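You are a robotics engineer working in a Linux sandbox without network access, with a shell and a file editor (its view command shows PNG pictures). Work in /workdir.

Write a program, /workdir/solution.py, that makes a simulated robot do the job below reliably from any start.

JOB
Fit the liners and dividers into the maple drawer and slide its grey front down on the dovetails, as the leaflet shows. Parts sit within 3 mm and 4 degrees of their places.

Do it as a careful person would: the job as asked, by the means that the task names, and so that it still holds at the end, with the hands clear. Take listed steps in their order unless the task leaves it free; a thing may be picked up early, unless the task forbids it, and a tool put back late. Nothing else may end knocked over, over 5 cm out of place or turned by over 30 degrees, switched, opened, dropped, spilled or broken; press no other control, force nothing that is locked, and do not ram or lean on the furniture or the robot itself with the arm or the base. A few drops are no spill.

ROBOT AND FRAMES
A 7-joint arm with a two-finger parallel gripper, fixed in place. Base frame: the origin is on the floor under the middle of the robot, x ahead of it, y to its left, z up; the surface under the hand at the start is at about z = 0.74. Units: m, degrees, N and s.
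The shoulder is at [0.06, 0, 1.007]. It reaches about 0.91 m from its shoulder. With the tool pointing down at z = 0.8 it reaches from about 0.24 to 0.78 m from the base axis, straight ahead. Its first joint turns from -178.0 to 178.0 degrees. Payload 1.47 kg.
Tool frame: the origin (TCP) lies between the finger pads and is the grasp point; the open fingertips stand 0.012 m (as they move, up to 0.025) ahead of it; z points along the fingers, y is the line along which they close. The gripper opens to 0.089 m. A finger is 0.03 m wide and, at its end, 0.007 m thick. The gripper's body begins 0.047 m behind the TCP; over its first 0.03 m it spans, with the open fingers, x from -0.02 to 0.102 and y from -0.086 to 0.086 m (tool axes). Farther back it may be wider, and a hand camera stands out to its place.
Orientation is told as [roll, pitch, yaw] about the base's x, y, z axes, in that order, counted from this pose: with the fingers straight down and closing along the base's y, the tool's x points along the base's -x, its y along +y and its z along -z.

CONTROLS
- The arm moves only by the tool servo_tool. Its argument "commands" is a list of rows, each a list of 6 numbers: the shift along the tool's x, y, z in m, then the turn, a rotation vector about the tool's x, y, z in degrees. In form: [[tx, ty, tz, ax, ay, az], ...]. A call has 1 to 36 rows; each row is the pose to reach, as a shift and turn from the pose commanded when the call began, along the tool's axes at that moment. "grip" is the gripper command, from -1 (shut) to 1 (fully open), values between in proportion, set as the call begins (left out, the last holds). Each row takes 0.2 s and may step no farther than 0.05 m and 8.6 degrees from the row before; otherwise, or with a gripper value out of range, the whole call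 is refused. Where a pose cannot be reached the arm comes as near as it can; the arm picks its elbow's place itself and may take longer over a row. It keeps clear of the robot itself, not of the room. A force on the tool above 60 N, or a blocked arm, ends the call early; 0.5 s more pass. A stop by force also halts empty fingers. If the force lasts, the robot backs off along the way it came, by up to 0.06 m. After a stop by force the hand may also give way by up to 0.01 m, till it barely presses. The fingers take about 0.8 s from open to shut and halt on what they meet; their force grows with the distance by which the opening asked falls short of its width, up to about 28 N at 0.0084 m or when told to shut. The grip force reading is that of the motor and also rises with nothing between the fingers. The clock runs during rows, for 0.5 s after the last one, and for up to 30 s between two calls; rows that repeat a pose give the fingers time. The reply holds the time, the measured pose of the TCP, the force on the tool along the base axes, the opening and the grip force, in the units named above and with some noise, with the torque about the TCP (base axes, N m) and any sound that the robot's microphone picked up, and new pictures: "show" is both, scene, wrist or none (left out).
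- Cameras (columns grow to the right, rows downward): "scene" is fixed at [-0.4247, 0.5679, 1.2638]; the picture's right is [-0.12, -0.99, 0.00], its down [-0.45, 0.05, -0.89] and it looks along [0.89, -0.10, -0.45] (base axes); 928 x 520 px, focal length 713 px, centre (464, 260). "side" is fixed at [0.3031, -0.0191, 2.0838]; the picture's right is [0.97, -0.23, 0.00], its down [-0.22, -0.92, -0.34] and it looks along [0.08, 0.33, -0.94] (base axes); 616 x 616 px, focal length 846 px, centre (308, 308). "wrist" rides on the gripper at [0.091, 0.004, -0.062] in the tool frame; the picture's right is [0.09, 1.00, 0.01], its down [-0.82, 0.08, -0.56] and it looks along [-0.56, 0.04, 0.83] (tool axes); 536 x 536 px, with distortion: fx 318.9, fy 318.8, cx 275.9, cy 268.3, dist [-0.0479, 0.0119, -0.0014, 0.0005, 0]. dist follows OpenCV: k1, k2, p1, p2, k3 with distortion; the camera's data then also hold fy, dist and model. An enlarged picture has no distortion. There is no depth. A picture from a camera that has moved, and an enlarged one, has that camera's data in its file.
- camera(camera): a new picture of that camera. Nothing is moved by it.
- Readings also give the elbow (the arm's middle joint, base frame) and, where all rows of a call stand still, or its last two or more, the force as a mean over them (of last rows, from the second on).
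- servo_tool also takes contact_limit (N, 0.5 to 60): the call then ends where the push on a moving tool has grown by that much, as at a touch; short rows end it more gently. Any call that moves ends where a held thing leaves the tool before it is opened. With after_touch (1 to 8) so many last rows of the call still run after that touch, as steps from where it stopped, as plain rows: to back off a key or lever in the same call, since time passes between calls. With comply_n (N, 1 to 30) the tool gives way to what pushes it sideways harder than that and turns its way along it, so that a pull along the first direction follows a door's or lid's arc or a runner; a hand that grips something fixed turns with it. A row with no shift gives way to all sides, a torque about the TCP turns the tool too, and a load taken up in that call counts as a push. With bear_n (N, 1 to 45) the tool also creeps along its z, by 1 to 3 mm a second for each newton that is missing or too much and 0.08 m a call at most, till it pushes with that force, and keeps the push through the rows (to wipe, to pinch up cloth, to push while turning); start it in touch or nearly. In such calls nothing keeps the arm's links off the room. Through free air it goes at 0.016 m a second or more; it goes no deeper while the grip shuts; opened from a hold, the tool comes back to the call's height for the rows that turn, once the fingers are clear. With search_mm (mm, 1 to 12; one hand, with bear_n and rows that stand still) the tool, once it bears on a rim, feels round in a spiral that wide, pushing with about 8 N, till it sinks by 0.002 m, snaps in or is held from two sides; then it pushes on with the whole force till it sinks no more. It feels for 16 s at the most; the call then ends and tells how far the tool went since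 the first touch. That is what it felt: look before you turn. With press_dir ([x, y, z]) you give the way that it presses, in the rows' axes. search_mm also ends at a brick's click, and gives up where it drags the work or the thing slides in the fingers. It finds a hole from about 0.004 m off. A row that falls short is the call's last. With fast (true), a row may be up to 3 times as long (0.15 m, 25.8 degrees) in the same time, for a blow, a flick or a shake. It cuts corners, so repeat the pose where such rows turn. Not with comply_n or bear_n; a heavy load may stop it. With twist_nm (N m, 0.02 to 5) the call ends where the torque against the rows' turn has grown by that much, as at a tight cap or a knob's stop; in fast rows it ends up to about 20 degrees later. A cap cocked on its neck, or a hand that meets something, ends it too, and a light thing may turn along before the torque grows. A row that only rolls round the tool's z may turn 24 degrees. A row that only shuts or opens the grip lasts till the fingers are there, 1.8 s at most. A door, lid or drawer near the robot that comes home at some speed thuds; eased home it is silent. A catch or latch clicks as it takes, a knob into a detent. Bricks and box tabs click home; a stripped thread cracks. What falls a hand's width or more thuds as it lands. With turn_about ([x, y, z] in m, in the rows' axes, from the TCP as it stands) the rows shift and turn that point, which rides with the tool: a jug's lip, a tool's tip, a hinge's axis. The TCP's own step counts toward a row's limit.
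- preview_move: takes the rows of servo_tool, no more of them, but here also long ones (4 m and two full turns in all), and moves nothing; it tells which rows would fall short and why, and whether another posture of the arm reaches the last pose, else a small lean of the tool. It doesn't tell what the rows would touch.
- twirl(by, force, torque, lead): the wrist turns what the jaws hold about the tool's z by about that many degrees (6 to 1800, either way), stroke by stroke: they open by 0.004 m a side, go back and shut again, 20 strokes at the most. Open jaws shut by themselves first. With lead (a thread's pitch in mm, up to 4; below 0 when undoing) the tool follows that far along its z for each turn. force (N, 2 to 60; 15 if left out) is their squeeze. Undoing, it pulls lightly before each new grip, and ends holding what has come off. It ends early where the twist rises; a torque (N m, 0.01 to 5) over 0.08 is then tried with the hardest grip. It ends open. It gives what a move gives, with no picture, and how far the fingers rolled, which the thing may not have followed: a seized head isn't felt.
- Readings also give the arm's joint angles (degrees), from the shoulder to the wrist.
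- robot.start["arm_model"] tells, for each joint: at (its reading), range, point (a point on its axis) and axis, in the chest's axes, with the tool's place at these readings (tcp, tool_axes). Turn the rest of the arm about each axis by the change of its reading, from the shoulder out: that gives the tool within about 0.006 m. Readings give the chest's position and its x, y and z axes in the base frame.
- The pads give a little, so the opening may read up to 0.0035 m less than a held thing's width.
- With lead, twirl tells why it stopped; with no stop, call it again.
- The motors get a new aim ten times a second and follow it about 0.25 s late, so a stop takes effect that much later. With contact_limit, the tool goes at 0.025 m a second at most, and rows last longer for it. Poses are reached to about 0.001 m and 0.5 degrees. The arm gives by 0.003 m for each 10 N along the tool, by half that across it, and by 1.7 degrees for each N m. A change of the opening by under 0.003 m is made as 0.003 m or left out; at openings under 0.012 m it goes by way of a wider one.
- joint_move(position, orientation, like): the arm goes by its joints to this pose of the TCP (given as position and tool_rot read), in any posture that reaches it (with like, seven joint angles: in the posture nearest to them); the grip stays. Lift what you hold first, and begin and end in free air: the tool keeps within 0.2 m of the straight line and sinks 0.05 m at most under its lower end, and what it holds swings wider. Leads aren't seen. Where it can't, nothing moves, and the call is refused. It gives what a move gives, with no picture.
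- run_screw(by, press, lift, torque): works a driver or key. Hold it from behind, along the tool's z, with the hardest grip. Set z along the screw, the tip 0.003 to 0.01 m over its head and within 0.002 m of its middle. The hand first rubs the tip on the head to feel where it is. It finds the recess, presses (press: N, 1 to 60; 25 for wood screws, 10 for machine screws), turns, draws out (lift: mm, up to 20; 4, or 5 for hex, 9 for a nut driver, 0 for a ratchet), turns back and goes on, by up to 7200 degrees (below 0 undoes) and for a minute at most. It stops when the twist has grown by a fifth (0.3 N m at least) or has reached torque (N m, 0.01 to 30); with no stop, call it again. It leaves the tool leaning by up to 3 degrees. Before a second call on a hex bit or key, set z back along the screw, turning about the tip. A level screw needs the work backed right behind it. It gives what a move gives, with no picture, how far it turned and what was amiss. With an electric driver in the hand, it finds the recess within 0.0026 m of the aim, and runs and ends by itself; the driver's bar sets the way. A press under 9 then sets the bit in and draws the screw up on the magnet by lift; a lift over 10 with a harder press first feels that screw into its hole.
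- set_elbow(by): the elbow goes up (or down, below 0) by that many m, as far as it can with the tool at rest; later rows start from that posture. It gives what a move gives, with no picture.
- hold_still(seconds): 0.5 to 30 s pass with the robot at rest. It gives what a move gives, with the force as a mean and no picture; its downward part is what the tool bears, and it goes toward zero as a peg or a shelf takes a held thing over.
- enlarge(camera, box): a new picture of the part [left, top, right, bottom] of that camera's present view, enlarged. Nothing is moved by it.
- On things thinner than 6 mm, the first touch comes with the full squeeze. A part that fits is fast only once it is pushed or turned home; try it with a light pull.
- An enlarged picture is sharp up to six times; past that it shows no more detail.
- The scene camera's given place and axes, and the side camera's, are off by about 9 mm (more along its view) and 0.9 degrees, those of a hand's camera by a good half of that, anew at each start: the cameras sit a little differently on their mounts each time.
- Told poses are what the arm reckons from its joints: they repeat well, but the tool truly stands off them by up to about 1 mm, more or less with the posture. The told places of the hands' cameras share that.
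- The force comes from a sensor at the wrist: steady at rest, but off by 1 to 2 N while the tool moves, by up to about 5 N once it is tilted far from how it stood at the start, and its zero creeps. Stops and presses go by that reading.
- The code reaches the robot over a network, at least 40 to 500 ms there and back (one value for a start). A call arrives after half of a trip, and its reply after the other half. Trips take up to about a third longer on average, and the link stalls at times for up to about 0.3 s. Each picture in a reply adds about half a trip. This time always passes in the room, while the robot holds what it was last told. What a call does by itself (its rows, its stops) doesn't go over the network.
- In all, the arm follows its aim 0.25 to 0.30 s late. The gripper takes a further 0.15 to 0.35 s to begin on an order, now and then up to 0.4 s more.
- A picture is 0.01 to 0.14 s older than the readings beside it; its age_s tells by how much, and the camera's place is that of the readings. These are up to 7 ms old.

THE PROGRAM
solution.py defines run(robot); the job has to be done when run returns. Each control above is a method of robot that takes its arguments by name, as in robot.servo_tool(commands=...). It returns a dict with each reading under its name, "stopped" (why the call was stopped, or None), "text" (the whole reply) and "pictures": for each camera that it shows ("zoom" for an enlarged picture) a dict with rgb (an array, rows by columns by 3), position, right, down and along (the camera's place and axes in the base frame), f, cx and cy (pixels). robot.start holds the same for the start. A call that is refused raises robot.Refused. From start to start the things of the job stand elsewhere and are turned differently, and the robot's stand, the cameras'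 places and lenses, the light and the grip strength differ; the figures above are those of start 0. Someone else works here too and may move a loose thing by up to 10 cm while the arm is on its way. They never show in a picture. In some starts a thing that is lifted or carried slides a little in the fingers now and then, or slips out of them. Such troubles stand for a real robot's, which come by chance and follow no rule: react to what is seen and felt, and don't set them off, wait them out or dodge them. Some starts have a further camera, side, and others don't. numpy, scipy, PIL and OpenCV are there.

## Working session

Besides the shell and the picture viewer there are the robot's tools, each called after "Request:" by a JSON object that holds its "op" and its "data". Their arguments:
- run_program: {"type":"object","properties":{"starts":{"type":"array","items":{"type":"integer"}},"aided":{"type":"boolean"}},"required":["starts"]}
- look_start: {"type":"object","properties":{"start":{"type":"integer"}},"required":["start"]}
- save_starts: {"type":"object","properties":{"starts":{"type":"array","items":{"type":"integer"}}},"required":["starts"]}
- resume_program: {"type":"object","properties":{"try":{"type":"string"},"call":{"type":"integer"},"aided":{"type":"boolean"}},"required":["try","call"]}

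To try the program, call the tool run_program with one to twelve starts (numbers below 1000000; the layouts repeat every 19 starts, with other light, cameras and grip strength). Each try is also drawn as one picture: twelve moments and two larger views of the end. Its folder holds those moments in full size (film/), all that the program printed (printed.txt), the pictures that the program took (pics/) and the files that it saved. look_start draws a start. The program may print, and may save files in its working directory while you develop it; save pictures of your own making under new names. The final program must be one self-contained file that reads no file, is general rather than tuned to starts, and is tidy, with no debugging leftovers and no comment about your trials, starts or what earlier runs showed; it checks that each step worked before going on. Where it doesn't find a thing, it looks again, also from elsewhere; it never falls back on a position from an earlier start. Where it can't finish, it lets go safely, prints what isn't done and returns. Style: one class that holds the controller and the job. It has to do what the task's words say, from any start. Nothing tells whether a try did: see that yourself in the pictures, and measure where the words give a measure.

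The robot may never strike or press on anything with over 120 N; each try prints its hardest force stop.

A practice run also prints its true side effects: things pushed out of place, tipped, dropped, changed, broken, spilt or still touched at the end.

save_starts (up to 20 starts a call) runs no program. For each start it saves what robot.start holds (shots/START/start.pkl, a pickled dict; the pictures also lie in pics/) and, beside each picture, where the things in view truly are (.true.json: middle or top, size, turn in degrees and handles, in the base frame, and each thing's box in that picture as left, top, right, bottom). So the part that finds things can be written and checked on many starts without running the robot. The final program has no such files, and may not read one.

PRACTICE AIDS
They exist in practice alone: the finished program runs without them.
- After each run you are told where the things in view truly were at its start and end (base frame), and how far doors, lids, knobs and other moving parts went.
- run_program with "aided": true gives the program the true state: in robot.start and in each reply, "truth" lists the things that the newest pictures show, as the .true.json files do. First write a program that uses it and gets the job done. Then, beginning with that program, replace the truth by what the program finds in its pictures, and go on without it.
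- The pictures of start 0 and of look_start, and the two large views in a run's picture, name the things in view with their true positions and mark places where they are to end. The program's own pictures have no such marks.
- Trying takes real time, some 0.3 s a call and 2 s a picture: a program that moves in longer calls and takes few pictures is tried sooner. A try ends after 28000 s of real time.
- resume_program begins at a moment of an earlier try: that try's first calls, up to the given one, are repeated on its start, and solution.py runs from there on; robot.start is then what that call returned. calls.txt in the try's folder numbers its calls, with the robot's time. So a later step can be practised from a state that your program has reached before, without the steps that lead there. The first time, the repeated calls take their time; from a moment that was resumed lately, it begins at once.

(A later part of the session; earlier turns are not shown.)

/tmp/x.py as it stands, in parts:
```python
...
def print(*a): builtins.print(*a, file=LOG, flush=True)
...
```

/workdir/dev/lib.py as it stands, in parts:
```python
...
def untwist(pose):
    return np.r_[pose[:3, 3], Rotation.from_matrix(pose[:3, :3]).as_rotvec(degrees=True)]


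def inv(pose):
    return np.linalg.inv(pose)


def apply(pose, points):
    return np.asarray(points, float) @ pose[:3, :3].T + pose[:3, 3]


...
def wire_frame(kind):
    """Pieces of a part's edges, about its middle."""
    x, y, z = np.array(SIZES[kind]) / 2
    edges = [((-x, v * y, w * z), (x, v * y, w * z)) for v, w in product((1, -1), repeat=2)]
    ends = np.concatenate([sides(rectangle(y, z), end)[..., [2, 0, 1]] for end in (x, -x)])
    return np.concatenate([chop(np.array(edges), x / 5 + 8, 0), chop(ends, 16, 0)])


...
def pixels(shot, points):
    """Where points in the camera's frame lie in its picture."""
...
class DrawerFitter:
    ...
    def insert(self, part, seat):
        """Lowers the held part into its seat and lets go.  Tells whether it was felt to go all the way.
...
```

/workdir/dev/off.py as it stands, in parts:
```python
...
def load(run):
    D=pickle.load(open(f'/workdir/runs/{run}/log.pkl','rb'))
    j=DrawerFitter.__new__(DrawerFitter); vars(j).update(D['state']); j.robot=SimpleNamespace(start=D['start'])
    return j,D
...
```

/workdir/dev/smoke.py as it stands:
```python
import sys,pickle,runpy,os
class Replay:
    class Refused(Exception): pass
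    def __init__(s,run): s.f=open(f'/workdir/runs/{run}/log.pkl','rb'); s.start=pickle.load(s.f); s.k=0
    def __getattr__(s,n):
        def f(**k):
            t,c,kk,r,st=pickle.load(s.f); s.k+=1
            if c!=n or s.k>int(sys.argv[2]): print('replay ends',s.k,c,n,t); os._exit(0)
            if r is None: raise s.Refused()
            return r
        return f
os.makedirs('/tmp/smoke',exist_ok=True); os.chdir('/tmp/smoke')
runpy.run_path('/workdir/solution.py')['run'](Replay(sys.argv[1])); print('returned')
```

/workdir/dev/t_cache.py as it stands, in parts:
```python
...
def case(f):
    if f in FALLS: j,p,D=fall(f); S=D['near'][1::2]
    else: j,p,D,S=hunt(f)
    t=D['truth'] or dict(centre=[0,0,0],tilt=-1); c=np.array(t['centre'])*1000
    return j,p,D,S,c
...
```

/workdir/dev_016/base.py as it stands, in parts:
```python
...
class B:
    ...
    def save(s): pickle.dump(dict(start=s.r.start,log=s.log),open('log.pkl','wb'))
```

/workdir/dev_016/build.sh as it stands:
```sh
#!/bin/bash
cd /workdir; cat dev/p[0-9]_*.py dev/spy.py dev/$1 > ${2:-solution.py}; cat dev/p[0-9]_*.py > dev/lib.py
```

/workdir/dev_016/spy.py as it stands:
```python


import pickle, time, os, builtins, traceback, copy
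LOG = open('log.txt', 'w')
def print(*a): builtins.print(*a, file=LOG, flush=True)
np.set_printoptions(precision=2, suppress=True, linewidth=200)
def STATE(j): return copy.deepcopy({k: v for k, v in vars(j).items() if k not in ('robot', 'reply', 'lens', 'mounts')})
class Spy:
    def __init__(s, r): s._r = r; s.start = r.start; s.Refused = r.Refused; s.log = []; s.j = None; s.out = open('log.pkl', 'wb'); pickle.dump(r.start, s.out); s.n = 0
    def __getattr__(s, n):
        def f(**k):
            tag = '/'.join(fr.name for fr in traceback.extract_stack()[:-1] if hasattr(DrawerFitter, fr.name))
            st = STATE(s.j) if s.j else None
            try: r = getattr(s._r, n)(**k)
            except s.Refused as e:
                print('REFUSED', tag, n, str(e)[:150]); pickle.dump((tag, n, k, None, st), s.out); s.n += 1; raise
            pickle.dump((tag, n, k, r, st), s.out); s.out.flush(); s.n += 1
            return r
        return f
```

```bash
cd /workdir && dev/build.sh tail_run.py && timeout 500 python3 -u dev/smoke.py 017_start36 90 2>&1 | tail -n 5; cat dev/tail_run.py; cat dev/spy.py; cat /tmp/g.sh
```

```text
replay ends 91 servo_tool servo_tool run/run/assemble/install/insert/lower/feel/rows


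def run(robot):
    spy = Spy(robot); j = spy.j = DrawerFitter(spy)
    j.run()
    print('END', spy.n, j.reply['time'], len(j.fitted()))
    builtins.print('END', spy.n, j.reply['time'], len(j.fitted()))


import sys, pickle, time, os, builtins, traceback, copy
LOG = open('log.txt', 'w')
def print(*a): builtins.print(*a, file=LOG, flush=True)
np.set_printoptions(precision=2, suppress=True, linewidth=200)
def STATE(j): return copy.deepcopy({k: v for k, v in vars(j).items() if k not in ('robot', 'reply', 'lens', 'mounts', 'insert')})
class Spy:
    def __init__(s, r): s._r = r; s.start = r.start; s.Refused = r.Refused; s.log = []; s.j = None; s.out = open('log.pkl', 'wb'); pickle.dump(r.start, s.out); s.n = 0
    def __getattr__(s, n):
        def f(**k):
            tag = '/'.join(fr.name for fr in traceback.extract_stack()[:-1] if hasattr(DrawerFitter, fr.name))
            st = STATE(s.j) if s.j else None
            try: r = getattr(s._r, n)(**k)
            except s.Refused as e:
                print('REFUSED', tag, n, str(e)[:150]); pickle.dump((tag, n, k, None, st), s.out); s.n += 1; raise
            pickle.dump((tag, n, k, r, st), s.out); s.out.flush(); s.n += 1
            return r
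        return f
grep -v REFUSED /workdir/runs/$1/log.txt | grep -E "DROP|SETBACK|Stopped|examine|approach|nudge|clasp" | python3 -c "
import sys,re
out=[]
for l in sys.stdin:
    l=re.sub(r'-?\d+\.\d*(?=[^\[]*\])',lambda m:str(round(float(m.group()))),l); l=re.sub(r'\s+',' ',l).replace('[ ','[').replace(' ]',']').strip()
    if l.startswith('examine'):
        m=re.match(r'examine (\S+) \[(\S+ \S+ \S+).*call (\d+)',l); l='ex %s(%s)#%s'%m.groups() if float(m.group(1))>0.55 else '.'
    if l.startswith('SETBACK'): l='SB '+l[8:30]+'#'+l.split()[-1]
    if l.startswith('approach'): l=re.sub(r'\[.*\] call ','#',l)
    out.append(l)
print('; '.join(out)[:${2:-700}])"
```

Request:
{"op": "run_program", "data": {"starts": [38,7,39,40,41,42,43,44,46,47,48,49], "aided": true}}

```text
start 38: the program ran to its end; ended at 1074 s after 422 calls; force stops 0; side effects: none; picture: runs/020_start38/film.png
truly, at the start (base frame, m): open drawer shell middle [0.403, 0.441, 0.772], turned -40.0 degrees; grey drawer front middle [0.19, 0.721, 0.798], turned -139.0 degrees; side liner middle [0.595, 0.251, 0.771], turned -139.0 degrees; end liner middle [0.255, 0.645, 0.771], turned 41.0 degrees; side liner middle [0.307, 0.585, 0.771], turned -139.0 degrees; end liner middle [0.577, 0.29, 0.771], turned -139.0 degrees; long divider middle [0.543, 0.311, 0.771], turned 41.0 degrees; long divider middle [0.229, 0.675, 0.771], turned -139.0 degrees; long divider middle [0.621, 0.221, 0.771], turned -139.0 degrees; cross divider middle [0.281, 0.615, 0.771], turned -139.0 degrees; short divider middle [0.558, 0.101, 0.771], turned 41.0 degrees; short divider middle [0.616, 0.152, 0.771], turned 38.0 degrees; short divider middle [0.685, 0.211, 0.771], turned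 41.0 degrees; short divider middle [0.749, 0.266, 0.771], turned 41.0 degrees
truly, at the end (base frame, m): open drawer shell middle [0.402, 0.442, 0.772], turned -40.0 degrees; grey drawer front middle [0.311, 0.333, 0.792], turned -40.0 degrees; side liner middle [0.316, 0.52, 0.775], turned -130.0 degrees; end liner middle [0.473, 0.526, 0.775], turned 140.0 degrees; side liner middle [0.495, 0.371, 0.775], turned 50.0 degrees; end liner middle [0.337, 0.364, 0.775], turned -40.0 degrees; long divider middle [0.361, 0.483, 0.775], turned 50.0 degrees; long divider middle [0.451, 0.408, 0.775], turned 50.0 degrees; long divider middle [0.406, 0.445, 0.775], turned 50.0 degrees; cross divider middle [0.439, 0.485, 0.775], turned -40.0 degrees; short divider middle [0.429, 0.427, 0.775], turned -40.0 degrees; short divider middle [0.351, 0.425, 0.775], turned 140.0 degrees; short divider middle [0.339, 0.501, 0.775], turned 140.0 degrees; short divider middle [0.44, 0.35, 0.775], turned -40.0 degrees; drawer leaflet middle [0.631, 0.621, 0.873], turned -45.0 degrees
END 422 1074.1 13

start 7: the program ran to its end; ended at 1068 s after 460 calls; force stops 0; side effects: none; picture: runs/020_start7/film.png
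truly, at the start (base frame, m): open drawer shell middle [0.484, 0.008, 0.779], turned -111.0 degrees; grey drawer front middle [0.538, 0.369, 0.805], turned 171.0 degrees; side liner middle [0.51, 0.198, 0.778], turned -9.0 degrees; end liner middle [0.523, 0.274, 0.778], turned -9.0 degrees; side liner middle [0.516, 0.236, 0.778], turned -9.0 degrees; end liner middle [0.529, 0.311, 0.778], turned -9.0 degrees; long divider middle [0.451, -0.165, 0.778], turned -9.0 degrees; long divider middle [0.445, -0.202, 0.778], turned -9.0 degrees; long divider middle [0.439, -0.24, 0.778], turned -9.0 degrees; cross divider middle [0.433, -0.278, 0.778], turned -9.0 degrees; short divider middle [0.305, -0.305, 0.778], turned -9.0 degrees; short divider middle [0.385, -0.318, 0.778], turned -9.0 degrees; short divider middle [0.465, -0.331, 0.778], turned -9.0 degrees; short divider middle [0.539, -0.344, 0.778], turned -10.0 degrees; black lead middle [0.315, -0.459, 0.751]; black lead plug middle [0.43, -0.438, 0.755], turned -94.0 degrees
truly, at the end (base frame, m): open drawer shell middle [0.485, 0.006, 0.779], turned -111.0 degrees; grey drawer front middle [0.357, 0.056, 0.799], turned -111.0 degrees; side liner middle [0.53, 0.11, 0.782], turned 159.0 degrees; end liner middle [0.394, 0.041, 0.782], turned -111.0 degrees; side liner middle [0.448, -0.1, 0.782], turned -21.0 degrees; end liner middle [0.584, -0.032, 0.782], turned 69.0 degrees; long divider middle [0.489, 0.004, 0.782], turned -21.0 degrees; long divider middle [0.469, -0.048, 0.782], turned -21.0 degrees; long divider middle [0.51, 0.057, 0.782], turned -21.0 degrees; cross divider middle [0.536, -0.014, 0.782], turned 69.0 degrees; short divider middle [0.412, -0.057, 0.782], turned -111.0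 degrees; short divider middle [0.479, -0.022, 0.782], turned 68.0 degrees; short divider middle [0.454, 0.048, 0.782], turned 69.0 degrees; short divider middle [0.52, 0.083, 0.782], turned 69.0 degrees; drawer leaflet middle [0.732, -0.153, 0.881], turned -97.0 degrees; black lead plug middle [0.43, -0.438, 0.755], turned -94.0 degrees
END 460 1067.5 13

start 39: the program ran to its end; ended at 930 s after 420 calls; force stops 0; side effects: none; picture: runs/020_start39/film.png
truly, at the start (base frame, m): open drawer shell middle [0.386, 0.347, 0.764], turned -61.0 degrees; grey drawer front middle [0.184, 0.631, 0.789], turned -143.0 degrees; side liner middle [0.286, 0.497, 0.763], turned 37.0 degrees; end liner middle [0.241, 0.557, 0.763], turned 37.0 degrees; side liner middle [0.263, 0.527, 0.763], turned 37.0 degrees; end liner middle [0.218, 0.586, 0.763], turned 37.0 degrees; long divider middle [0.578, 0.112, 0.763], turned 37.0 degrees; long divider middle [0.533, 0.171, 0.763], turned 37.0 degrees; long divider middle [0.556, 0.141, 0.763], turned 37.0 degrees; cross divider middle [0.511, 0.2, 0.763], turned 37.0 degrees; short divider middle [0.512, 0.004, 0.763], turned 37.0 degrees; short divider middle [0.575, 0.051, 0.763], turned 37.0 degrees; short divider middle [0.638, 0.099, 0.763], turned 37.0 degrees; short divider middle [0.7, 0.147, 0.763], turned 37.0 degrees; black lead middle [0.625, -0.105, 0.737]; black lead plug middle [0.662, -0.041, 0.74], turned -78.0 degrees
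truly, at the end (base frame, m): open drawer shell middle [0.387, 0.346, 0.764], turned -61.0 degrees; grey drawer front middle [0.27, 0.282, 0.783], turned -61.0 degrees; side liner middle [0.338, 0.444, 0.767], turned -151.0 degrees; end liner middle [0.304, 0.3, 0.767], turned -61.0 degrees; side liner middle [0.444, 0.252, 0.767], turned 29.0 degrees; end liner middle [0.478, 0.396, 0.767], turned 119.0 degrees; long divider middle [0.417, 0.3, 0.767], turned 29.0 degrees; long divider middle [0.365, 0.396, 0.767], turned 29.0 degrees; long divider middle [0.391, 0.348, 0.767], turned 29.0 degrees; cross divider middle [0.433, 0.371, 0.767], turned 119.0 degrees; short divider middle [0.388, 0.253, 0.767], turned 118.0 degrees; short divider middle [0.404, 0.324, 0.767], turned 119.0 degrees; short divider middle [0.336, 0.349, 0.767], turned 119.0 degrees; short divider middle [0.351, 0.419, 0.767], turned 119.0 degrees; drawer leaflet middle [0.6, 0.517, 0.867], turned -59.0 degrees
END 420 929.6 13

start 40: the program ran to its end; ended at 1328 s after 614 calls; force stops 0; side effects: none; picture: runs/020_start40/film.png
truly, at the start (base frame, m): open drawer shell middle [0.36, 0.17, 0.763], turned 17.0 degrees; grey drawer front middle [0.326, 0.522, 0.788], turned -168.0 degrees; side liner middle [0.361, 0.355, 0.762], turned 12.0 degrees; end liner middle [0.345, 0.428, 0.762], turned 12.0 degrees; side liner middle [0.337, 0.465, 0.762], turned 12.0 degrees; end liner middle [0.353, 0.391, 0.762], turned 12.0 degrees; long divider middle [0.436, -0.008, 0.762], turned 12.0 degrees; long divider middle [0.444, -0.044, 0.762], turned 12.0 degrees; long divider middle [0.452, -0.081, 0.762], turned 12.0 degrees; cross divider middle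 [0.459, -0.118, 0.762], turned 12.0 degrees; short divider middle [0.352, -0.189, 0.762], turned 12.0 degrees; short divider middle [0.43, -0.172, 0.762], turned 12.0 degrees; short divider middle [0.509, -0.156, 0.762], turned 12.0 degrees; short divider middle [0.587, -0.14, 0.762], turned 12.0 degrees; drawer leaflet middle [0.677, 0.193, 0.865], turned -77.0 degrees
truly, at the end (base frame, m): open drawer shell middle [0.361, 0.17, 0.763], turned 18.0 degrees; grey drawer front middle [0.402, 0.041, 0.782], turned 18.0 degrees; side liner middle [0.254, 0.14, 0.766], turned -72.0 degrees; end liner middle [0.33, 0.27, 0.766], turned -162.0 degrees; side liner middle [0.466, 0.207, 0.766], turned 108.0 degrees; end liner middle [0.39, 0.078, 0.766], turned 18.0 degrees; long divider middle [0.413, 0.19, 0.766], turned 107.0 degrees; long divider middle [0.361, 0.174, 0.766], turned 107.0 degrees; long divider middle [0.308, 0.157, 0.766], turned 108.0 degrees; cross divider middle [0.346, 0.22, 0.766], turned 18.0 degrees; short divider middle [0.454, 0.152, 0.766], turned -163.0 degrees; short divider middle [0.387, 0.182, 0.766], turned -162.0 degrees; short divider middle [0.349, 0.119, 0.766], turned 18.0 degrees; short divider middle [0.28, 0.148, 0.766], turned -163.0 degrees; drawer leaflet middle [0.677, 0.193, 0.865], turned -77.0 degrees
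END 614 1327.7 13

start 41: the program ran to its end; ended at 1143 s after 524 calls; force stops 0; side effects: none; picture: runs/020_start41/film.png
truly, at the start (base frame, m): open drawer shell middle [0.411, 0.283, 0.767], turned 99.0 degrees; grey drawer front middle [0.361, 0.619, 0.792], turned -165.0 degrees; side liner middle [0.376, 0.562, 0.766], turned 15.0 degrees; end liner middle [0.53, -0.015, 0.766], turned -165.0 degrees; side liner middle [0.386, 0.525, 0.766], turned -165.0 degrees; end liner middle [0.5, 0.096, 0.766], turned -165.0 degrees; long divider middle [0.406, 0.451, 0.766], turned -165.0 degrees; long divider middle [0.396, 0.488, 0.766], turned -165.0 degrees; long divider middle [0.51, 0.059, 0.766], turned 15.0 degrees; cross divider middle [0.52, 0.022, 0.766], turned -165.0 degrees; short divider middle [0.425, -0.093, 0.766], turned 15.0 degrees; short divider middle [0.503, -0.072, 0.766], turned 15.0 degrees; short divider middle [0.582, -0.051, 0.766], turned 15.0 degrees; short divider middle [0.656, -0.031, 0.766], turned 17.0 degrees; black lead middle [0.478, -0.207, 0.738]; black lead plug middle [0.568, -0.241, 0.742], turned -100.0 degrees
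truly, at the end (base frame, m): open drawer shell middle [0.409, 0.283, 0.767], turned 99.0 degrees; grey drawer front middle [0.545, 0.304, 0.786], turned 98.0 degrees; side liner middle [0.388, 0.395, 0.769], turned -171.0 degrees; end liner middle [0.506, 0.299, 0.769], turned 99.0 degrees; side liner middle [0.422, 0.171, 0.769], turned 9.0 degrees; end liner middle [0.303, 0.268, 0.769], turned -81.0 degrees; long divider middle [0.413, 0.227, 0.769], turned -171.0 degrees; long divider middle [0.404, 0.283, 0.769], turned -171.0 degrees; long divider middle [0.397, 0.339, 0.769], turned -171.0 degrees; cross divider middle [0.355, 0.275, 0.769], turned -81.0 degrees; short divider middle [0.442, 0.374, 0.769], turned -81.0 degrees; short divider middle [0.4, 0.311, 0.769], turned 98.0 degrees; short divider middle [0.458, 0.263, 0.769], turned 98.0 degrees; short divider middle [0.417, 0.2, 0.769], turned 99.0 degrees; drawer leaflet middle [0.703, 0.412, 0.868], turned -76.0 degrees
END 524 1142.6 13

start 42: the program ran to its end; ended at 972 s after 426 calls; force stops 0; side effects: none; picture: runs/020_start42/film.png
truly, at the start (base frame, m): open drawer shell middle [0.357, 0.48, 0.774], turned -29.0 degrees; grey drawer front middle [0.081, 0.7, 0.8], turned -123.0 degrees; side liner middle [0.222, 0.598, 0.773], turned 56.0 degrees; end liner middle [0.158, 0.641, 0.773], turned 56.0 degrees; side liner middle [0.19, 0.62, 0.773], turned 56.0 degrees; end liner middle [0.126, 0.662, 0.773], turned 56.0 degrees; long divider middle [0.528, 0.395, 0.773], turned 56.0 degrees; long divider middle [0.56, 0.374, 0.773], turned 56.0 degrees; long divider middle [0.592, 0.353, 0.773], turned 56.0 degrees; cross divider middle [0.624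, 0.331, 0.773], turned 56.0 degrees; short divider middle [0.596, 0.204, 0.773], turned 56.0 degrees; short divider middle [0.641, 0.272, 0.773], turned 56.0 degrees; short divider middle [0.686, 0.339, 0.773], turned 56.0 degrees; short divider middle [0.731, 0.407, 0.773], turned 56.0 degrees
truly, at the end (base frame, m): open drawer shell middle [0.356, 0.479, 0.774], turned -29.0 degrees; grey drawer front middle [0.29, 0.359, 0.794], turned -29.0 degrees; side liner middle [0.26, 0.537, 0.777], turned -119.0 degrees; end liner middle [0.309, 0.393, 0.777], turned -29.0 degrees; side liner middle [0.458, 0.428, 0.777], turned 61.0 degrees; end liner middle [0.408, 0.572, 0.777], turned 151.0 degrees; long divider middle [0.309, 0.51, 0.777], turned 61.0 degrees; long divider middle [0.359, 0.483, 0.777], turned 61.0 degrees; long divider middle [0.408, 0.455, 0.777], turned 61.0 degrees; cross divider middle [0.382, 0.526, 0.777], turned -29.0 degrees; short divider middle [0.31, 0.453, 0.777], turned -29.0 degrees; short divider middle [0.285, 0.524, 0.777], turned 151.0 degrees; short divider middle [0.384, 0.469, 0.777], turned -29.0 degrees; short divider middle [0.409, 0.398, 0.777], turned -29.0 degrees; drawer leaflet middle [0.585, 0.682, 0.876], turned -30.0 degrees
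END 426 971.3 13

start 43: the program ran to its end; ended at 1076 s after 462 calls; force stops 0; side effects: none; picture: runs/020_start43/film.png
truly, at the start (base frame, m): open drawer shell middle [0.416, 0.03, 0.773], turned -84.0 degrees; grey drawer front middle [0.413, 0.393, 0.797], turned -172.0 degrees; side liner middle [0.436, 0.225, 0.772], turned 8.0 degrees; end liner middle [0.426, 0.299, 0.772], turned 8.0 degrees; side liner middle [0.431, 0.262, 0.772], turned 8.0 degrees; end liner middle [0.421, 0.336, 0.772], turned 8.0 degrees; long divider middle [0.485, -0.143, 0.772], turned 8.0 degrees; long divider middle [0.49, -0.18, 0.772], turned 8.0 degrees; long divider middle [0.495, -0.217, 0.772], turned 8.0 degrees; cross divider middle [0.5, -0.254, 0.772], turned 8.0 degrees; short divider middle [0.389, -0.316, 0.772], turned 8.0 degrees; short divider middle [0.468, -0.305, 0.772], turned 8.0 degrees; short divider middle [0.546, -0.295, 0.772], turned 8.0 degrees; short divider middle [0.618, -0.285, 0.772], turned 7.0 degrees; drawer leaflet middle [0.704, 0.107, 0.875], turned -79.0 degrees
truly, at the end (base frame, m): open drawer shell middle [0.416, 0.03, 0.773], turned -84.0 degrees; grey drawer front middle [0.284, 0.016, 0.792], turned -84.0 degrees; side liner middle [0.433, -0.078, 0.775], turned 6.0 degrees; end liner middle [0.322, 0.02, 0.775], turned -84.0 degrees; side liner middle [0.409, 0.14, 0.775], turned -174.0 degrees; end liner middle [0.519, 0.042, 0.775], turned 96.0 degrees; long divider middle [0.427, -0.023, 0.775], turned 6.0 degrees; long divider middle [0.415, 0.085, 0.775], turned 6.0 degrees; long divider middle [0.421, 0.031, 0.775], turned 6.0 degrees; cross divider middle [0.469, 0.036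, 0.775], turned -84.0 degrees; short divider middle [0.382, -0.056, 0.775], turned 96.0 degrees; short divider middle [0.424, 0.003, 0.775], turned -84.0 degrees; short divider middle [0.37, 0.053, 0.775], turned 97.0 degrees; short divider middle [0.412, 0.113, 0.775], turned 97.0 degrees; drawer leaflet middle [0.704, 0.107, 0.875], turned -79.0 degrees
END 462 1075.5 13

start 44: the program ran to its end; ended at 1326 s after 580 calls; force stops 0; side effects: none; picture: runs/020_start44/film.png
truly, at the start (base frame, m): open drawer shell middle [0.412, -0.026, 0.771], turned 174.0 degrees; grey drawer front middle [0.504, 0.334, 0.796], turned 169.0 degrees; side liner middle [0.469, 0.161, 0.77], turned -11.0 degrees; end liner middle [0.492, 0.275, 0.77], turned -11.0 degrees; side liner middle [0.484, 0.237, 0.77], turned 169.0 degrees; end liner middle [0.374, -0.311, 0.77], turned -11.0 degrees; long divider middle [0.397, -0.197, 0.77], turned -11.0 degrees; long divider middle [0.389, -0.235, 0.77], turned -11.0 degrees; long divider middle [0.382, -0.273, 0.77], turned -11.0 degrees; cross divider middle [0.477, 0.199, 0.77], turned 169.0 degrees; short divider middle [0.244, -0.334, 0.77], turned -11.0 degrees; short divider middle [0.324, -0.35, 0.77], turned -11.0 degrees; short divider middle [0.405, -0.367, 0.77], turned -11.0 degrees; short divider middle [0.497, -0.385, 0.77], turned -13.0 degrees; drawer leaflet middle [0.679, -0.031, 0.872], turned -102.0 degrees; black lead plug middle [0.326, -0.418, 0.745], turned -82.0 degrees
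truly, at the end (base frame, m): open drawer shell middle [0.409, -0.029, 0.771], turned 174.0 degrees; grey drawer front middle [0.423, 0.109, 0.79], turned 174.0 degrees; side liner middle [0.522, -0.045, 0.773], turned 84.0 degrees; end liner middle [0.399, -0.137, 0.773], turned -6.0 degrees; side liner middle [0.295, -0.023, 0.773], turned -96.0 degrees; end liner middle [0.419, 0.069, 0.773], turned 174.0 degrees; long divider middle [0.352, -0.029, 0.773], turned -96.0 degrees; long divider middle [0.466, -0.04, 0.773], turned -95.0 degrees; long divider middle [0.409, -0.035, 0.773], turned -95.0 degrees; cross divider middle [0.404, -0.085, 0.773], turned 175.0 degrees; short divider middle [0.329, 0.024, 0.773], turned 175.0 degrees; short divider middle [0.381, -0.032, 0.773], turned -6.0 degrees; short divider middle [0.442, 0.013, 0.773], turned -5.0 degrees; short divider middle [0.494, -0.043, 0.773], turned -5.0 degrees; drawer leaflet middle [0.679, -0.031, 0.872], turned -102.0 degrees
END 580 1325.1 13

start 46: the program ran to its end; ended at 956 s after 423 calls; force stops 0; side effects: none; picture: runs/020_start46/film.png
truly, at the start (base frame, m): open drawer shell middle [0.339, 0.402, 0.778], turned 50.0 degrees; grey drawer front middle [0.181, 0.737, 0.798], turned 38.0 degrees; side liner middle [0.235, 0.539, 0.778], turned 38.0 degrees; end liner middle [0.189, 0.599, 0.778], turned 38.0 degrees; side liner middle [0.165, 0.629, 0.778], turned 38.0 degrees; end liner middle [0.212, 0.569, 0.778], turned 38.0 degrees; long divider middle [0.461, 0.248, 0.778], turned 38.0 degrees; long divider middle [0.485, 0.218, 0.778], turned 38.0 degrees; long divider middle [0.508, 0.188, 0.778], turned 38.0 degrees; cross divider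 middle [0.531, 0.158, 0.778], turned 38.0 degrees; short divider middle [0.465, 0.047, 0.778], turned 38.0 degrees; short divider middle [0.529, 0.096, 0.778], turned 38.0 degrees; short divider middle [0.599, 0.151, 0.778], turned 38.0 degrees; short divider middle [0.656, 0.195, 0.778], turned 38.0 degrees
truly, at the end (base frame, m): open drawer shell middle [0.339, 0.402, 0.778], turned 50.0 degrees; grey drawer front middle [0.444, 0.316, 0.798], turned 50.0 degrees; side liner middle [0.265, 0.318, 0.781], turned -40.0 degrees; end liner middle [0.258, 0.47, 0.781], turned -130.0 degrees; side liner middle [0.408, 0.49, 0.781], turned 140.0 degrees; end liner middle [0.414, 0.34, 0.781], turned 50.0 degrees; long divider middle [0.301, 0.362, 0.781], turned 140.0 degrees; long divider middle [0.337, 0.405, 0.781], turned 140.0 degrees; long divider middle [0.372, 0.448, 0.781], turned 140.0 degrees; cross divider middle [0.299, 0.436, 0.781], turned 50.0 degrees; short divider middle [0.428, 0.437, 0.781], turned -130.0 degrees; short divider middle [0.355, 0.426, 0.781], turned 51.0 degrees; short divider middle [0.357, 0.352, 0.781], turned 50.0 degrees; short divider middle [0.283, 0.34, 0.781], turned 51.0 degrees; drawer leaflet middle [0.619, 0.517, 0.881], turned -56.0 degrees
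END 423 955.5 13

start 47: the program ran to its end; ended at 1238 s after 627 calls; force stops 0; side effects: none; picture: runs/020_start47/film.png
truly, at the start (base frame, m): open drawer shell middle [0.453, 0.035, 0.767], turned 87.0 degrees; grey drawer front middle [0.474, 0.385, 0.793], turned -180.0 degrees; side liner middle [0.474, 0.324, 0.766], turned 0.0 degrees; end liner middle [0.476, -0.157, 0.766], turned 0.0 degrees; side liner middle [0.474, 0.245, 0.766], turned 0.0 degrees; end liner middle [0.476, -0.275, 0.766], turned -180.0 degrees; long divider middle [0.474, 0.205, 0.766], turned 0.0 degrees; long divider middle [0.476, -0.196, 0.766], turned 0.0 degrees; long divider middle [0.474, 0.284, 0.766], turned 0.0 degrees; cross divider middle [0.476, -0.236, 0.766], turned -180.0 degrees; short divider middle [0.351, -0.325, 0.766], turned 0.0 degrees; short divider middle [0.435, -0.325, 0.766], turned 0.0 degrees; short divider middle [0.519, -0.325, 0.766], turned 0.0 degrees; short divider middle [0.603, -0.324, 0.766], turned 0.0 degrees; black lead plug middle [0.455, -0.44, 0.741], turned -62.0 degrees; black lead middle [0.389, -0.533, 0.738]
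truly, at the end (base frame, m): open drawer shell middle [0.453, 0.035, 0.767], turned 87.0 degrees; grey drawer front middle [0.594, 0.027, 0.787], turned 87.0 degrees; side liner middle [0.455, 0.151, 0.77], turned 177.0 degrees; end liner middle [0.554, 0.029, 0.77], turned 87.0 degrees; side liner middle [0.443, -0.081, 0.77], turned -3.0 degrees; end liner middle [0.343, 0.04, 0.77], turned -93.0 degrees; long divider middle [0.452, 0.092, 0.77], turned 177.0 degrees; long divider middle [0.449, 0.034, 0.77], turned 177.0 degrees; long divider middle [0.446, -0.024, 0.77], turned 177.0 degrees; cross divider middle [0.397, 0.037, 0.77], turned -93.0 degrees; short divider middle [0.505, 0.119, 0.77], turned 87.0 degrees; short divider middle [0.451, 0.064, 0.77], turned 87.0 degrees; short divider middle [0.499, 0.002, 0.77], turned 87.0 degrees; short divider middle [0.445, -0.053, 0.77], turned -93.0 degrees; drawer leaflet middle [0.734, -0.036, 0.868], turned -84.0 degrees
END 627 1237.4 13

start 48: the program ran to its end; ended at 1259 s after 573 calls; force stops 0; side effects: none; picture: runs/020_start48/film.png
truly, at the start (base frame, m): open drawer shell middle [0.447, 0.253, 0.778], turned 98.0 degrees; grey drawer front middle [0.436, 0.597, 0.803], turned -167.0 degrees; side liner middle [0.476, 0.426, 0.777], turned 13.0 degrees; end liner middle [0.468, 0.464, 0.777], turned 13.0 degrees; side liner middle [0.56, 0.07, 0.777], turned -167.0 degrees; end liner middle [0.587, -0.043, 0.777], turned -167.0 degrees; long divider middle [0.459, 0.502, 0.777], turned -167.0 degrees; long divider middle [0.45, 0.539, 0.777], turned -167.0 degrees; long divider middle [0.578, -0.005, 0.777], turned 13.0 degrees; cross divider middle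 [0.569, 0.033, 0.777], turned 13.0 degrees; short divider middle [0.479, -0.118, 0.777], turned 13.0 degrees; short divider middle [0.555, -0.099, 0.777], turned 12.0 degrees; short divider middle [0.639, -0.08, 0.777], turned 13.0 degrees; short divider middle [0.719, -0.061, 0.777], turned 13.0 degrees; black lead middle [0.538, -0.205, 0.749]; black lead plug middle [0.652, -0.179, 0.753], turned -95.0 degrees
truly, at the end (base frame, m): open drawer shell middle [0.446, 0.252, 0.778], turned 98.0 degrees; grey drawer front middle [0.583, 0.272, 0.798], turned 98.0 degrees; side liner middle [0.457, 0.139, 0.781], turned 8.0 degrees; end liner middle [0.544, 0.266, 0.781], turned 98.0 degrees; side liner middle [0.426, 0.365, 0.781], turned -172.0 degrees; end liner middle [0.339, 0.238, 0.781], turned -82.0 degrees; long divider middle [0.449, 0.196, 0.781], turned -172.0 degrees; long divider middle [0.434, 0.309, 0.781], turned -172.0 degrees; long divider middle [0.441, 0.252, 0.781], turned -172.0 degrees; cross divider middle [0.392, 0.245, 0.781], turned 98.0 degrees; short divider middle [0.48, 0.344, 0.781], turned 98.0 degrees; short divider middle [0.437, 0.281, 0.781], turned 97.0 degrees; short divider middle [0.495, 0.232, 0.781], turned 98.0 degrees; short divider middle [0.453, 0.168, 0.781], turned 97.0 degrees; drawer leaflet middle [0.767, 0.308, 0.879], turned -76.0 degrees
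END 573 1258.9 13

start 49: the program ran to its end; ended at 1510 s after 687 calls; force stops 0; side effects: none; picture: runs/020_start49/film.png
truly, at the start (base frame, m): open drawer shell middle [0.348, 0.308, 0.76], turned -46.0 degrees; grey drawer front middle [0.179, 0.591, 0.784], turned -143.0 degrees; side liner middle [0.281, 0.458, 0.759], turned 37.0 degrees; end liner middle [0.259, 0.487, 0.759], turned -143.0 degrees; side liner middle [0.531, 0.132, 0.759], turned -143.0 degrees; end liner middle [0.508, 0.162, 0.759], turned -143.0 degrees; long divider middle [0.236, 0.517, 0.759], turned 37.0 degrees; long divider middle [0.575, 0.074, 0.759], turned 37.0 degrees; long divider middle [0.553, 0.103, 0.759], turned 37.0 degrees; cross divider middle [0.214, 0.546, 0.759], turned -143.0 degrees; short divider middle [0.515, -0.03, 0.759], turned 37.0 degrees; short divider middle [0.573, 0.013, 0.759], turned 37.0 degrees; short divider middle [0.635, 0.061, 0.759], turned 37.0 degrees; short divider middle [0.698, 0.109, 0.759], turned 37.0 degrees; drawer leaflet middle [0.583, 0.457, 0.863], turned -52.0 degrees
truly, at the end (base frame, m): open drawer shell middle [0.348, 0.308, 0.76], turned -46.0 degrees; grey drawer front middle [0.253, 0.216, 0.779], turned -46.0 degrees; side liner middle [0.427, 0.233, 0.763], turned 44.0 degrees; end liner middle [0.422, 0.38, 0.763], turned 134.0 degrees; side liner middle [0.276, 0.39, 0.763], turned -136.0 degrees; end liner middle [0.28, 0.243, 0.763], turned -46.0 degrees; long divider middle [0.389, 0.273, 0.763], turned 44.0 degrees; long divider middle [0.351, 0.311, 0.763], turned 44.0 degrees; long divider middle [0.313, 0.351, 0.763], turned 44.0 degrees; cross divider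 middle [0.385, 0.345, 0.763], turned -46.0 degrees; short divider middle [0.374, 0.219, 0.763], turned -46.0 degrees; short divider middle [0.298, 0.298, 0.763], turned 133.0 degrees; short divider middle [0.37, 0.292, 0.763], turned -45.0 degrees; short divider middle [0.295, 0.37, 0.763], turned 134.0 degrees; drawer leaflet middle [0.583, 0.457, 0.863], turned -52.0 degrees
END 687 1509.2 13
```

```bash
cd /workdir; for r in runs/020_*; do n=$(basename $r); echo "$n: $(bash /tmp/g.sh $n 600)"; done; ls dev; ls /tmp/*.py
```

```text
020_start38: 
020_start39: 
020_start40: SB it slipped out of the #87; ex 0.83(39 70 -3)#122; approach 27 6 47 short 0.0 #128; approach 45 36 9 short 0.0 #147
020_start41: SB it slipped out of the #51; SB it slipped out of the #132
020_start42: 
020_start43: 
020_start44: SB it would not go in [8 #356
020_start46: 
020_start47: SB it slipped out of the #323
020_start48: SB it slipped out of the #281; ex 0.79(59 -157 -29)#315; approach 16 6 10 short 0.0 #321
020_start49: SB it slipped out of the #354; ex 0.69(158 -124 -17)#384; ex 0.68(156 -133 -17)#403; .; .; .; ex 0.81(-165 -251 -25)#491; approach 45 36 9 short 0.0 #497
020_start7: 
base.py
build.sh
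cal0.py
ed.py
falls.py
hunts.py
hunts2.py
inhand.py
leaflets.pkl
lib.py
meas.py
mont.py
moved.py
off.py
p0_head.py
p1_motion.py
p2_vision.py
p3_survey.py
p4_job.py
p5_stray.py
p6_run.py
pecks.py
slips.py
smoke.py
spy.py
states.py
t2.py
t3.py
t_all.py
t_cache.py
t_hunt.py
t_nudge.py
t_plain.py
t_plan.py
t_plan2.py
t_reach.py
t_replay.py
t_room.py
t_spot.py
t_survey.py
t_why.py
tail_a.py
tail_b.py
tail_collect.py
tail_drop.py
tail_run.py
util.py
v_all.py
v_hunt.py
v_sec.py
v_spot.py
x5.npy
/tmp/c.py
/tmp/c2.py
/tmp/c3.py
/tmp/c4.py
/tmp/c5.py
/tmp/c6.py
/tmp/c7.py
/tmp/e1.py
/tmp/fs.py
/tmp/new5.py
/tmp/q.py
/tmp/x.py
```

View /workdir/runs/020_start49/film.png

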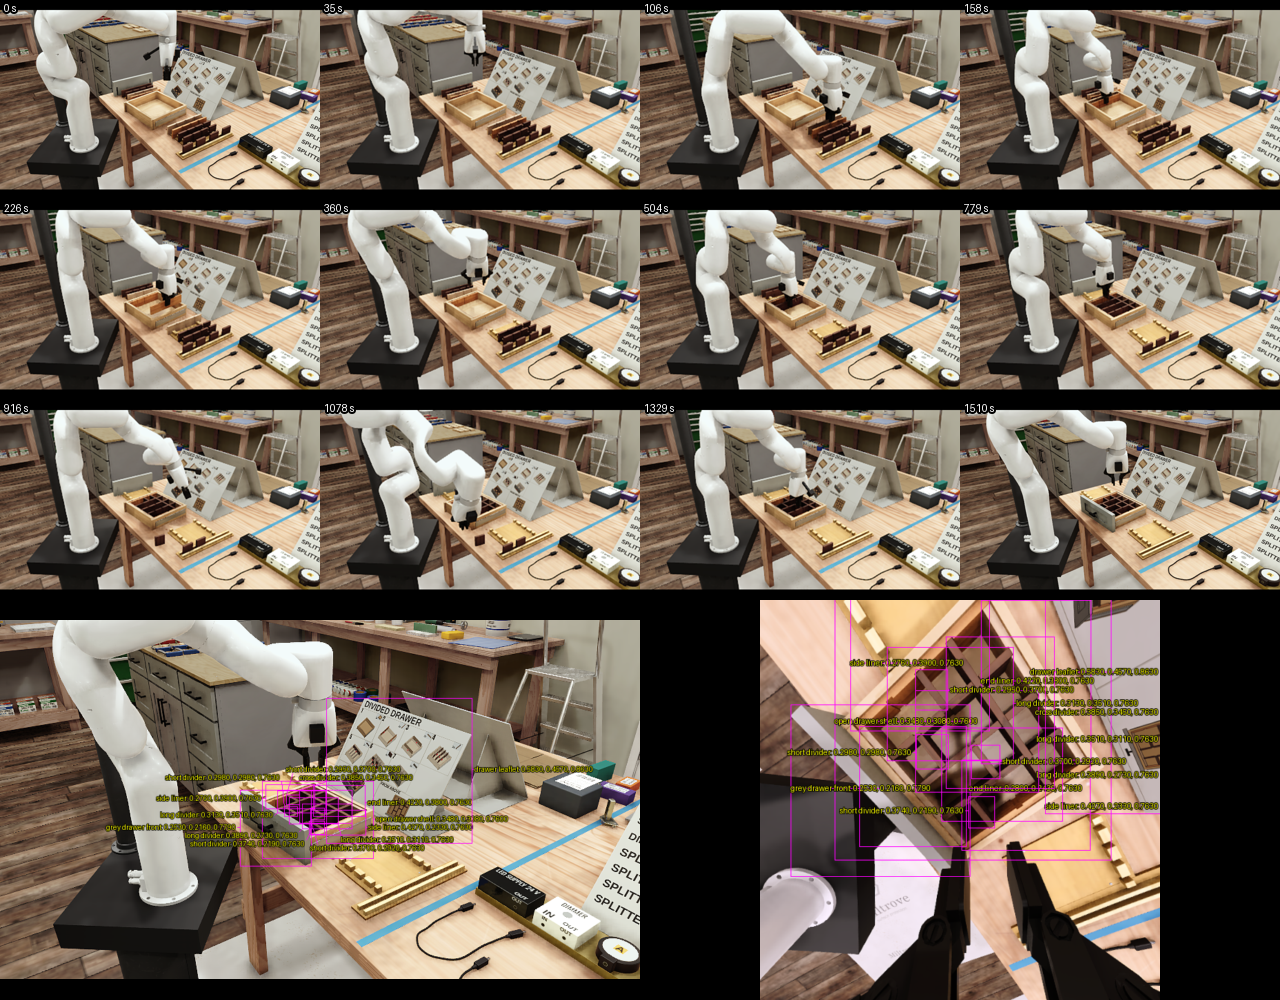

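```bash
cd /workdir; grep -n -B16 "would not go in" runs/020_start44/log.txt | grep -v "^[0-9]*-     z" | cut -c1-200; grep -n -E "try|==" runs/020_start44/log.txt | sed -n 1,60p | cut -c1-120; cat dev/t_cache.py dev/util.py | head -80
```

```text
228-  try -0.21 0.85 0.21 up 44.2 at 0.05 True 9.6
238-  try -1.29 0.65 0.21 up 44.3 at -0.03 True 9.6
243-  try 2.15 0.41 -0.29 up 46.1 at 0.96 True 9.6
244: SETBACK it would not go in [  8.26 -51.29  50.49] 810.9 call 356
24:== side liner [0. 0. 0.] from [ -4.77 200.08  -0.04   0.02] t 80.4
41:  try -0.04 -0.72 -0.16 up 0.0 at 0.11 True 9.6
44:== side liner [0. 0. 0.] from [  -4.78  277.43   -0.23 -179.98] t 191.4
65:  try -0.47 0.28 -0.14 up -0.4 at 0.26 True 9.6
69:== end liner [0.06 0.19 0.01] from [  -8.28 -282.36   -0.37    0.01] t 287.3
85:  try -1.07 -0.13 0.12 up -0.7 at -0.53 True 9.6
90:== end liner [-0.06 -0.05 -0.01] from [ -4.85 316.13  -0.24   0.01] t 375.1
101:  try -0.04 0.39 -0.12 up -0.7 at -0.72 True 9.6
107:== long divider [ 0.13 -0.62 -0.05] from [  -8.27 -204.86   -0.54   -0.02] t 462.6
117:  try -0.01 0.77 -0.04 up -0.7 at -0.22 True 9.6
124:== long divider [ 0.18 -0.68  0.05] from [  -8.3  -243.6    -0.58    0.01] t 524.7
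136:  try -0.05 0.68 0.16 up -0.6 at 0.35 True 9.6
144:== long divider [ 0.23 -0.4   0.19] from [  -8.2  -166.18   -0.34   -0.08] t 589.7
165:  try 0.22 0.69 0.11 up -0.4 at -0.28 True 9.6
174:== cross divider [-0.04 -0.25 -0.01] from [ -4.72 238.71  -0.37   0.01] t 665.5
193:  try 0.63 -0.58 0.21 up 46.4 at -0.21 True 9.6
198:  try 0.19 -0.12 0.21 up 46.0 at -0.68 True 9.6
203:  try 0.49 -0.10 0.21 up 44.5 at -0.88 True 9.6
207:  try -0.05 0.26 0.21 up 44.4 at -0.00 True 9.6
211:  try 1.61 0.61 0.21 up 46.0 at 0.88 True 9.6
216:  try 0.04 0.37 0.21 up 44.6 at -0.21 True 9.6
218:  try -0.15 0.25 0.21 up 44.7 at -0.62 True 9.6
228:  try -0.21 0.85 0.21 up 44.2 at 0.05 True 9.6
238:  try -1.29 0.65 0.21 up 44.3 at -0.03 True 9.6
243:  try 2.15 0.41 -0.29 up 46.1 at 0.96 True 9.6
261:== cross divider [-0.08 -0.22 -0.01] from [ -4.75 238.39  -0.37   0.17] t 856.0
275:  try 0.61 0.30 -0.09 up -0.7 at 0.70 True 9.6
285:== short divider [-0.34 -0.23 -0.02] from [ 127.13 -330.56   -0.89   -2.04] t 936.9
301:  try 0.28 0.08 0.02 up -1.2 at 0.79 True 9.6
312:== short divider [-0.33 -0.59  0.24] from [  33.43 -330.81   -0.47   -0.09] t 1008.2
319:  try 0.01 -0.02 0.25 up 67.3 at -0.70 True 9.6
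326:  try 1.27 0.40 0.35 up -0.6 at 0.72 True 9.6
338:== short divider [-0.02 -0.86 -0.89] from [ -49.05 -330.86   -0.45    0.02] t 1077.9
355:  try 0.77 0.25 0.16 up -0.8 at -0.35 True 9.6
368:== short divider [-0.41  0.24 -0.05] from [-131.41 -330.96   -0.24    0.32] t 1151.5
388:  try -0.39 -0.26 0.13 up -0.6 at 0.39 True 9.6
402:== front [0. 0. 0.] from [ -5.29 362.35  53.23 179.96] t 1230.8
415:  try -0.23 0.08 0.06 up 61.6 at 0.61 True 18.4
436:  try 0.29 -0.05 -0.04 up -0.3 at -0.99 True 18.4
import sys,re; sys.path.insert(0,'/workdir/dev')
from off import *
from multiprocessing import Pool
def case(f):
    if f in FALLS: j,p,D=fall(f); S=D['near'][1::2]
    else: j,p,D,S=hunt(f)
    t=D['truth'] or dict(centre=[0,0,0],tilt=-1); c=np.array(t['centre'])*1000
    return j,p,D,S,c
def one(f):
    j,p,D,S,c=case(f)
    G=j.spot(S,p.kind)
    return f,[(g[0],g[1],np.linalg.norm(g[1][:3,3]-c)) for g in G]
if __name__=='__main__':
    R=Pool(2).map(one,FALLS+[h for h in HUNTS if 'near' in h],1)
    pickle.dump(dict(R),open('/workdir/cands.pkl','wb'))
import pickle,json,numpy as np,glob,os
def things(i):
    th={}
    for f in glob.glob(f'/workdir/shots/{i}/pics/000_*.true.json'):
        for t in json.load(open(f))['things']:
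            th[(t['name'],tuple(t['centre']))]=t
    return list(th.values())
def start(i): return pickle.load(open(f'/workdir/shots/{i}/start.pkl','rb'))
```

```bash
cd /workdir; cat dev/off.py | head -50; cat > /tmp/c8.py <<'EOF'
import sys; sys.path.insert(0,'/workdir/dev')
from t_cache import *
f='019_11_0589_near'
j,p,D,S,c=case(f); M=np.load(f'/tmp/pose_{f}.npy')
print(untwist(inv(j.bench)@j.leaflet))
print(untwist(inv(j.leaflet)@M))
w=apply(inv(j.leaflet)@M, wire_frame(p.kind)*j.scale).reshape(-1,3)
d=w[:,0]-w[:,2]*134/265; print(d.min(),d.max(), w[:,2].min(), w[:,2].max())
ims=[]
for s in S:
    im=np.nan_to_num(s.image).astype(np.uint8).copy()
    px=pixels(s,apply(inv(s.told@j.correction)@M, wire_frame(p.kind)*j.scale))
    for a,b in px: cv2.line(im,tuple(a.astype(int).tolist()),tuple(b.astype(int).tolist()),(0,255,0),1)
    ims.append(cv2.resize(im,(500,500)))
from PIL import Image
Image.fromarray(np.vstack([np.hstack(ims[:2]),np.hstack(ims[2:4])])).save('/tmp/v.png')
EOF
python3 /tmp/c8.py
```

```text
import sys,time,glob; sys.path.insert(0,'/workdir/dev')
from util import *
from lib import *
from mont import mont
np.set_printoptions(precision=2,suppress=True,linewidth=200)
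def load(run):
    D=pickle.load(open(f'/workdir/runs/{run}/log.pkl','rb'))
    j=DrawerFitter.__new__(DrawerFitter); vars(j).update(D['state']); j.robot=SimpleNamespace(start=D['start'])
    return j,D
def shots(j,D,tag,kind=('wrist','zoom')):
    out=[]
    for t,n,k,r in D['log']:
        if r and 'position' in r: j.read(r)
        if t==tag and r: out+=[j.develop(p) for c,p in r.get('pictures',{}).items() if c in kind]
    return out
def u8(a,g=1): return (255*(np.nan_to_num(a).clip(0,255)/255)**g).astype('uint8')
def truth_pose(t,s):
    P=shift(t['centre'][0]*1000,t['centre'][1]*1000,t['foot_top_z'][1]*1000)@turn(z=t['yaw'])
    if 'shell' in t['name']: P=P@shift(0,4.4*s)
    if 'front' in t['name']: P=P@shift(0,13.6*s)
    return P
def load2(run):
    f=open(f'/workdir/runs/{run}/log.pkl','rb'); st=pickle.load(f); L=[]
    while True:
        try: L.append(pickle.load(f))
        except Exception: break
    return st,L
def at(st,L,n):
    """controller as it stood after call n"""
    j=DrawerFitter(SimpleNamespace(start=st)); vars(j).update(L[min(n+1,len(L)-1)][4]); return j
def pic(st,L,n):
    j=at(st,L,n); return j.develop(list(L[n][3]['pictures'].values())[0])
def calls(L,a=0,b=None):
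    for n,(t,c,k,r,s) in list(enumerate(L))[a:b]:
        if r and 'position' in r: print(n,t.replace('/rows','').replace('fit/',''),len(k.get('commands',[])),'t',r['time'],'z',round(r['position'][2]*1000,1),'o',round(r['opening']*1000,1),'g',r['grasp_force'],'F',r.get('mean force',r['contact_force']),(r['stopped'] or '')[:90],r.get('sound',''))
        else: print(n,t,c)
def draw(j,shot,items,up=1,g=0.8):
    im=u8(shot.image,g); im=cv2.resize(im,None,fx=up,fy=up,interpolation=cv2.INTER_CUBIC)
    for edges,col in items:
        for a,b in chop(edges,2.0,0):
            p=(pixels(shot,apply(inv(shot.told@j.correction),a))+0.5)*up-0.5
            if np.abs(p).max()<5000: cv2.circle(im,tuple(np.round(p*16).astype(int).tolist()),12,col,-1,cv2.LINE_AA,4)
    return im
def fall(name):
    D=pickle.load(open(f'/workdir/falls/{name}.pkl','rb')); j=DrawerFitter(SimpleNamespace(start=D['start'])); vars(j).update(D['state'])
    for s in D['far']+D['near']: s.image=s.image.astype(np.float32)
    for k,p in enumerate(j.parts):
        if not hasattr(p,'home'): p.home=p.pose
        p.astray = k==D['i'] or k in D['gone']
    j.leaflet=pickle.load(open('/workdir/dev/leaflets.pkl','rb'))[name.rsplit('_',1)[0]]; j.robot.n=0
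[152.   -24.   -52.14   0.     0.     0.  ]
[   5.86 -101.58   32.09  -98.15 -102.18  -50.64]
-35.36087046932802 14.635045001703581 -2.2083960959162 66.38165531155776
```

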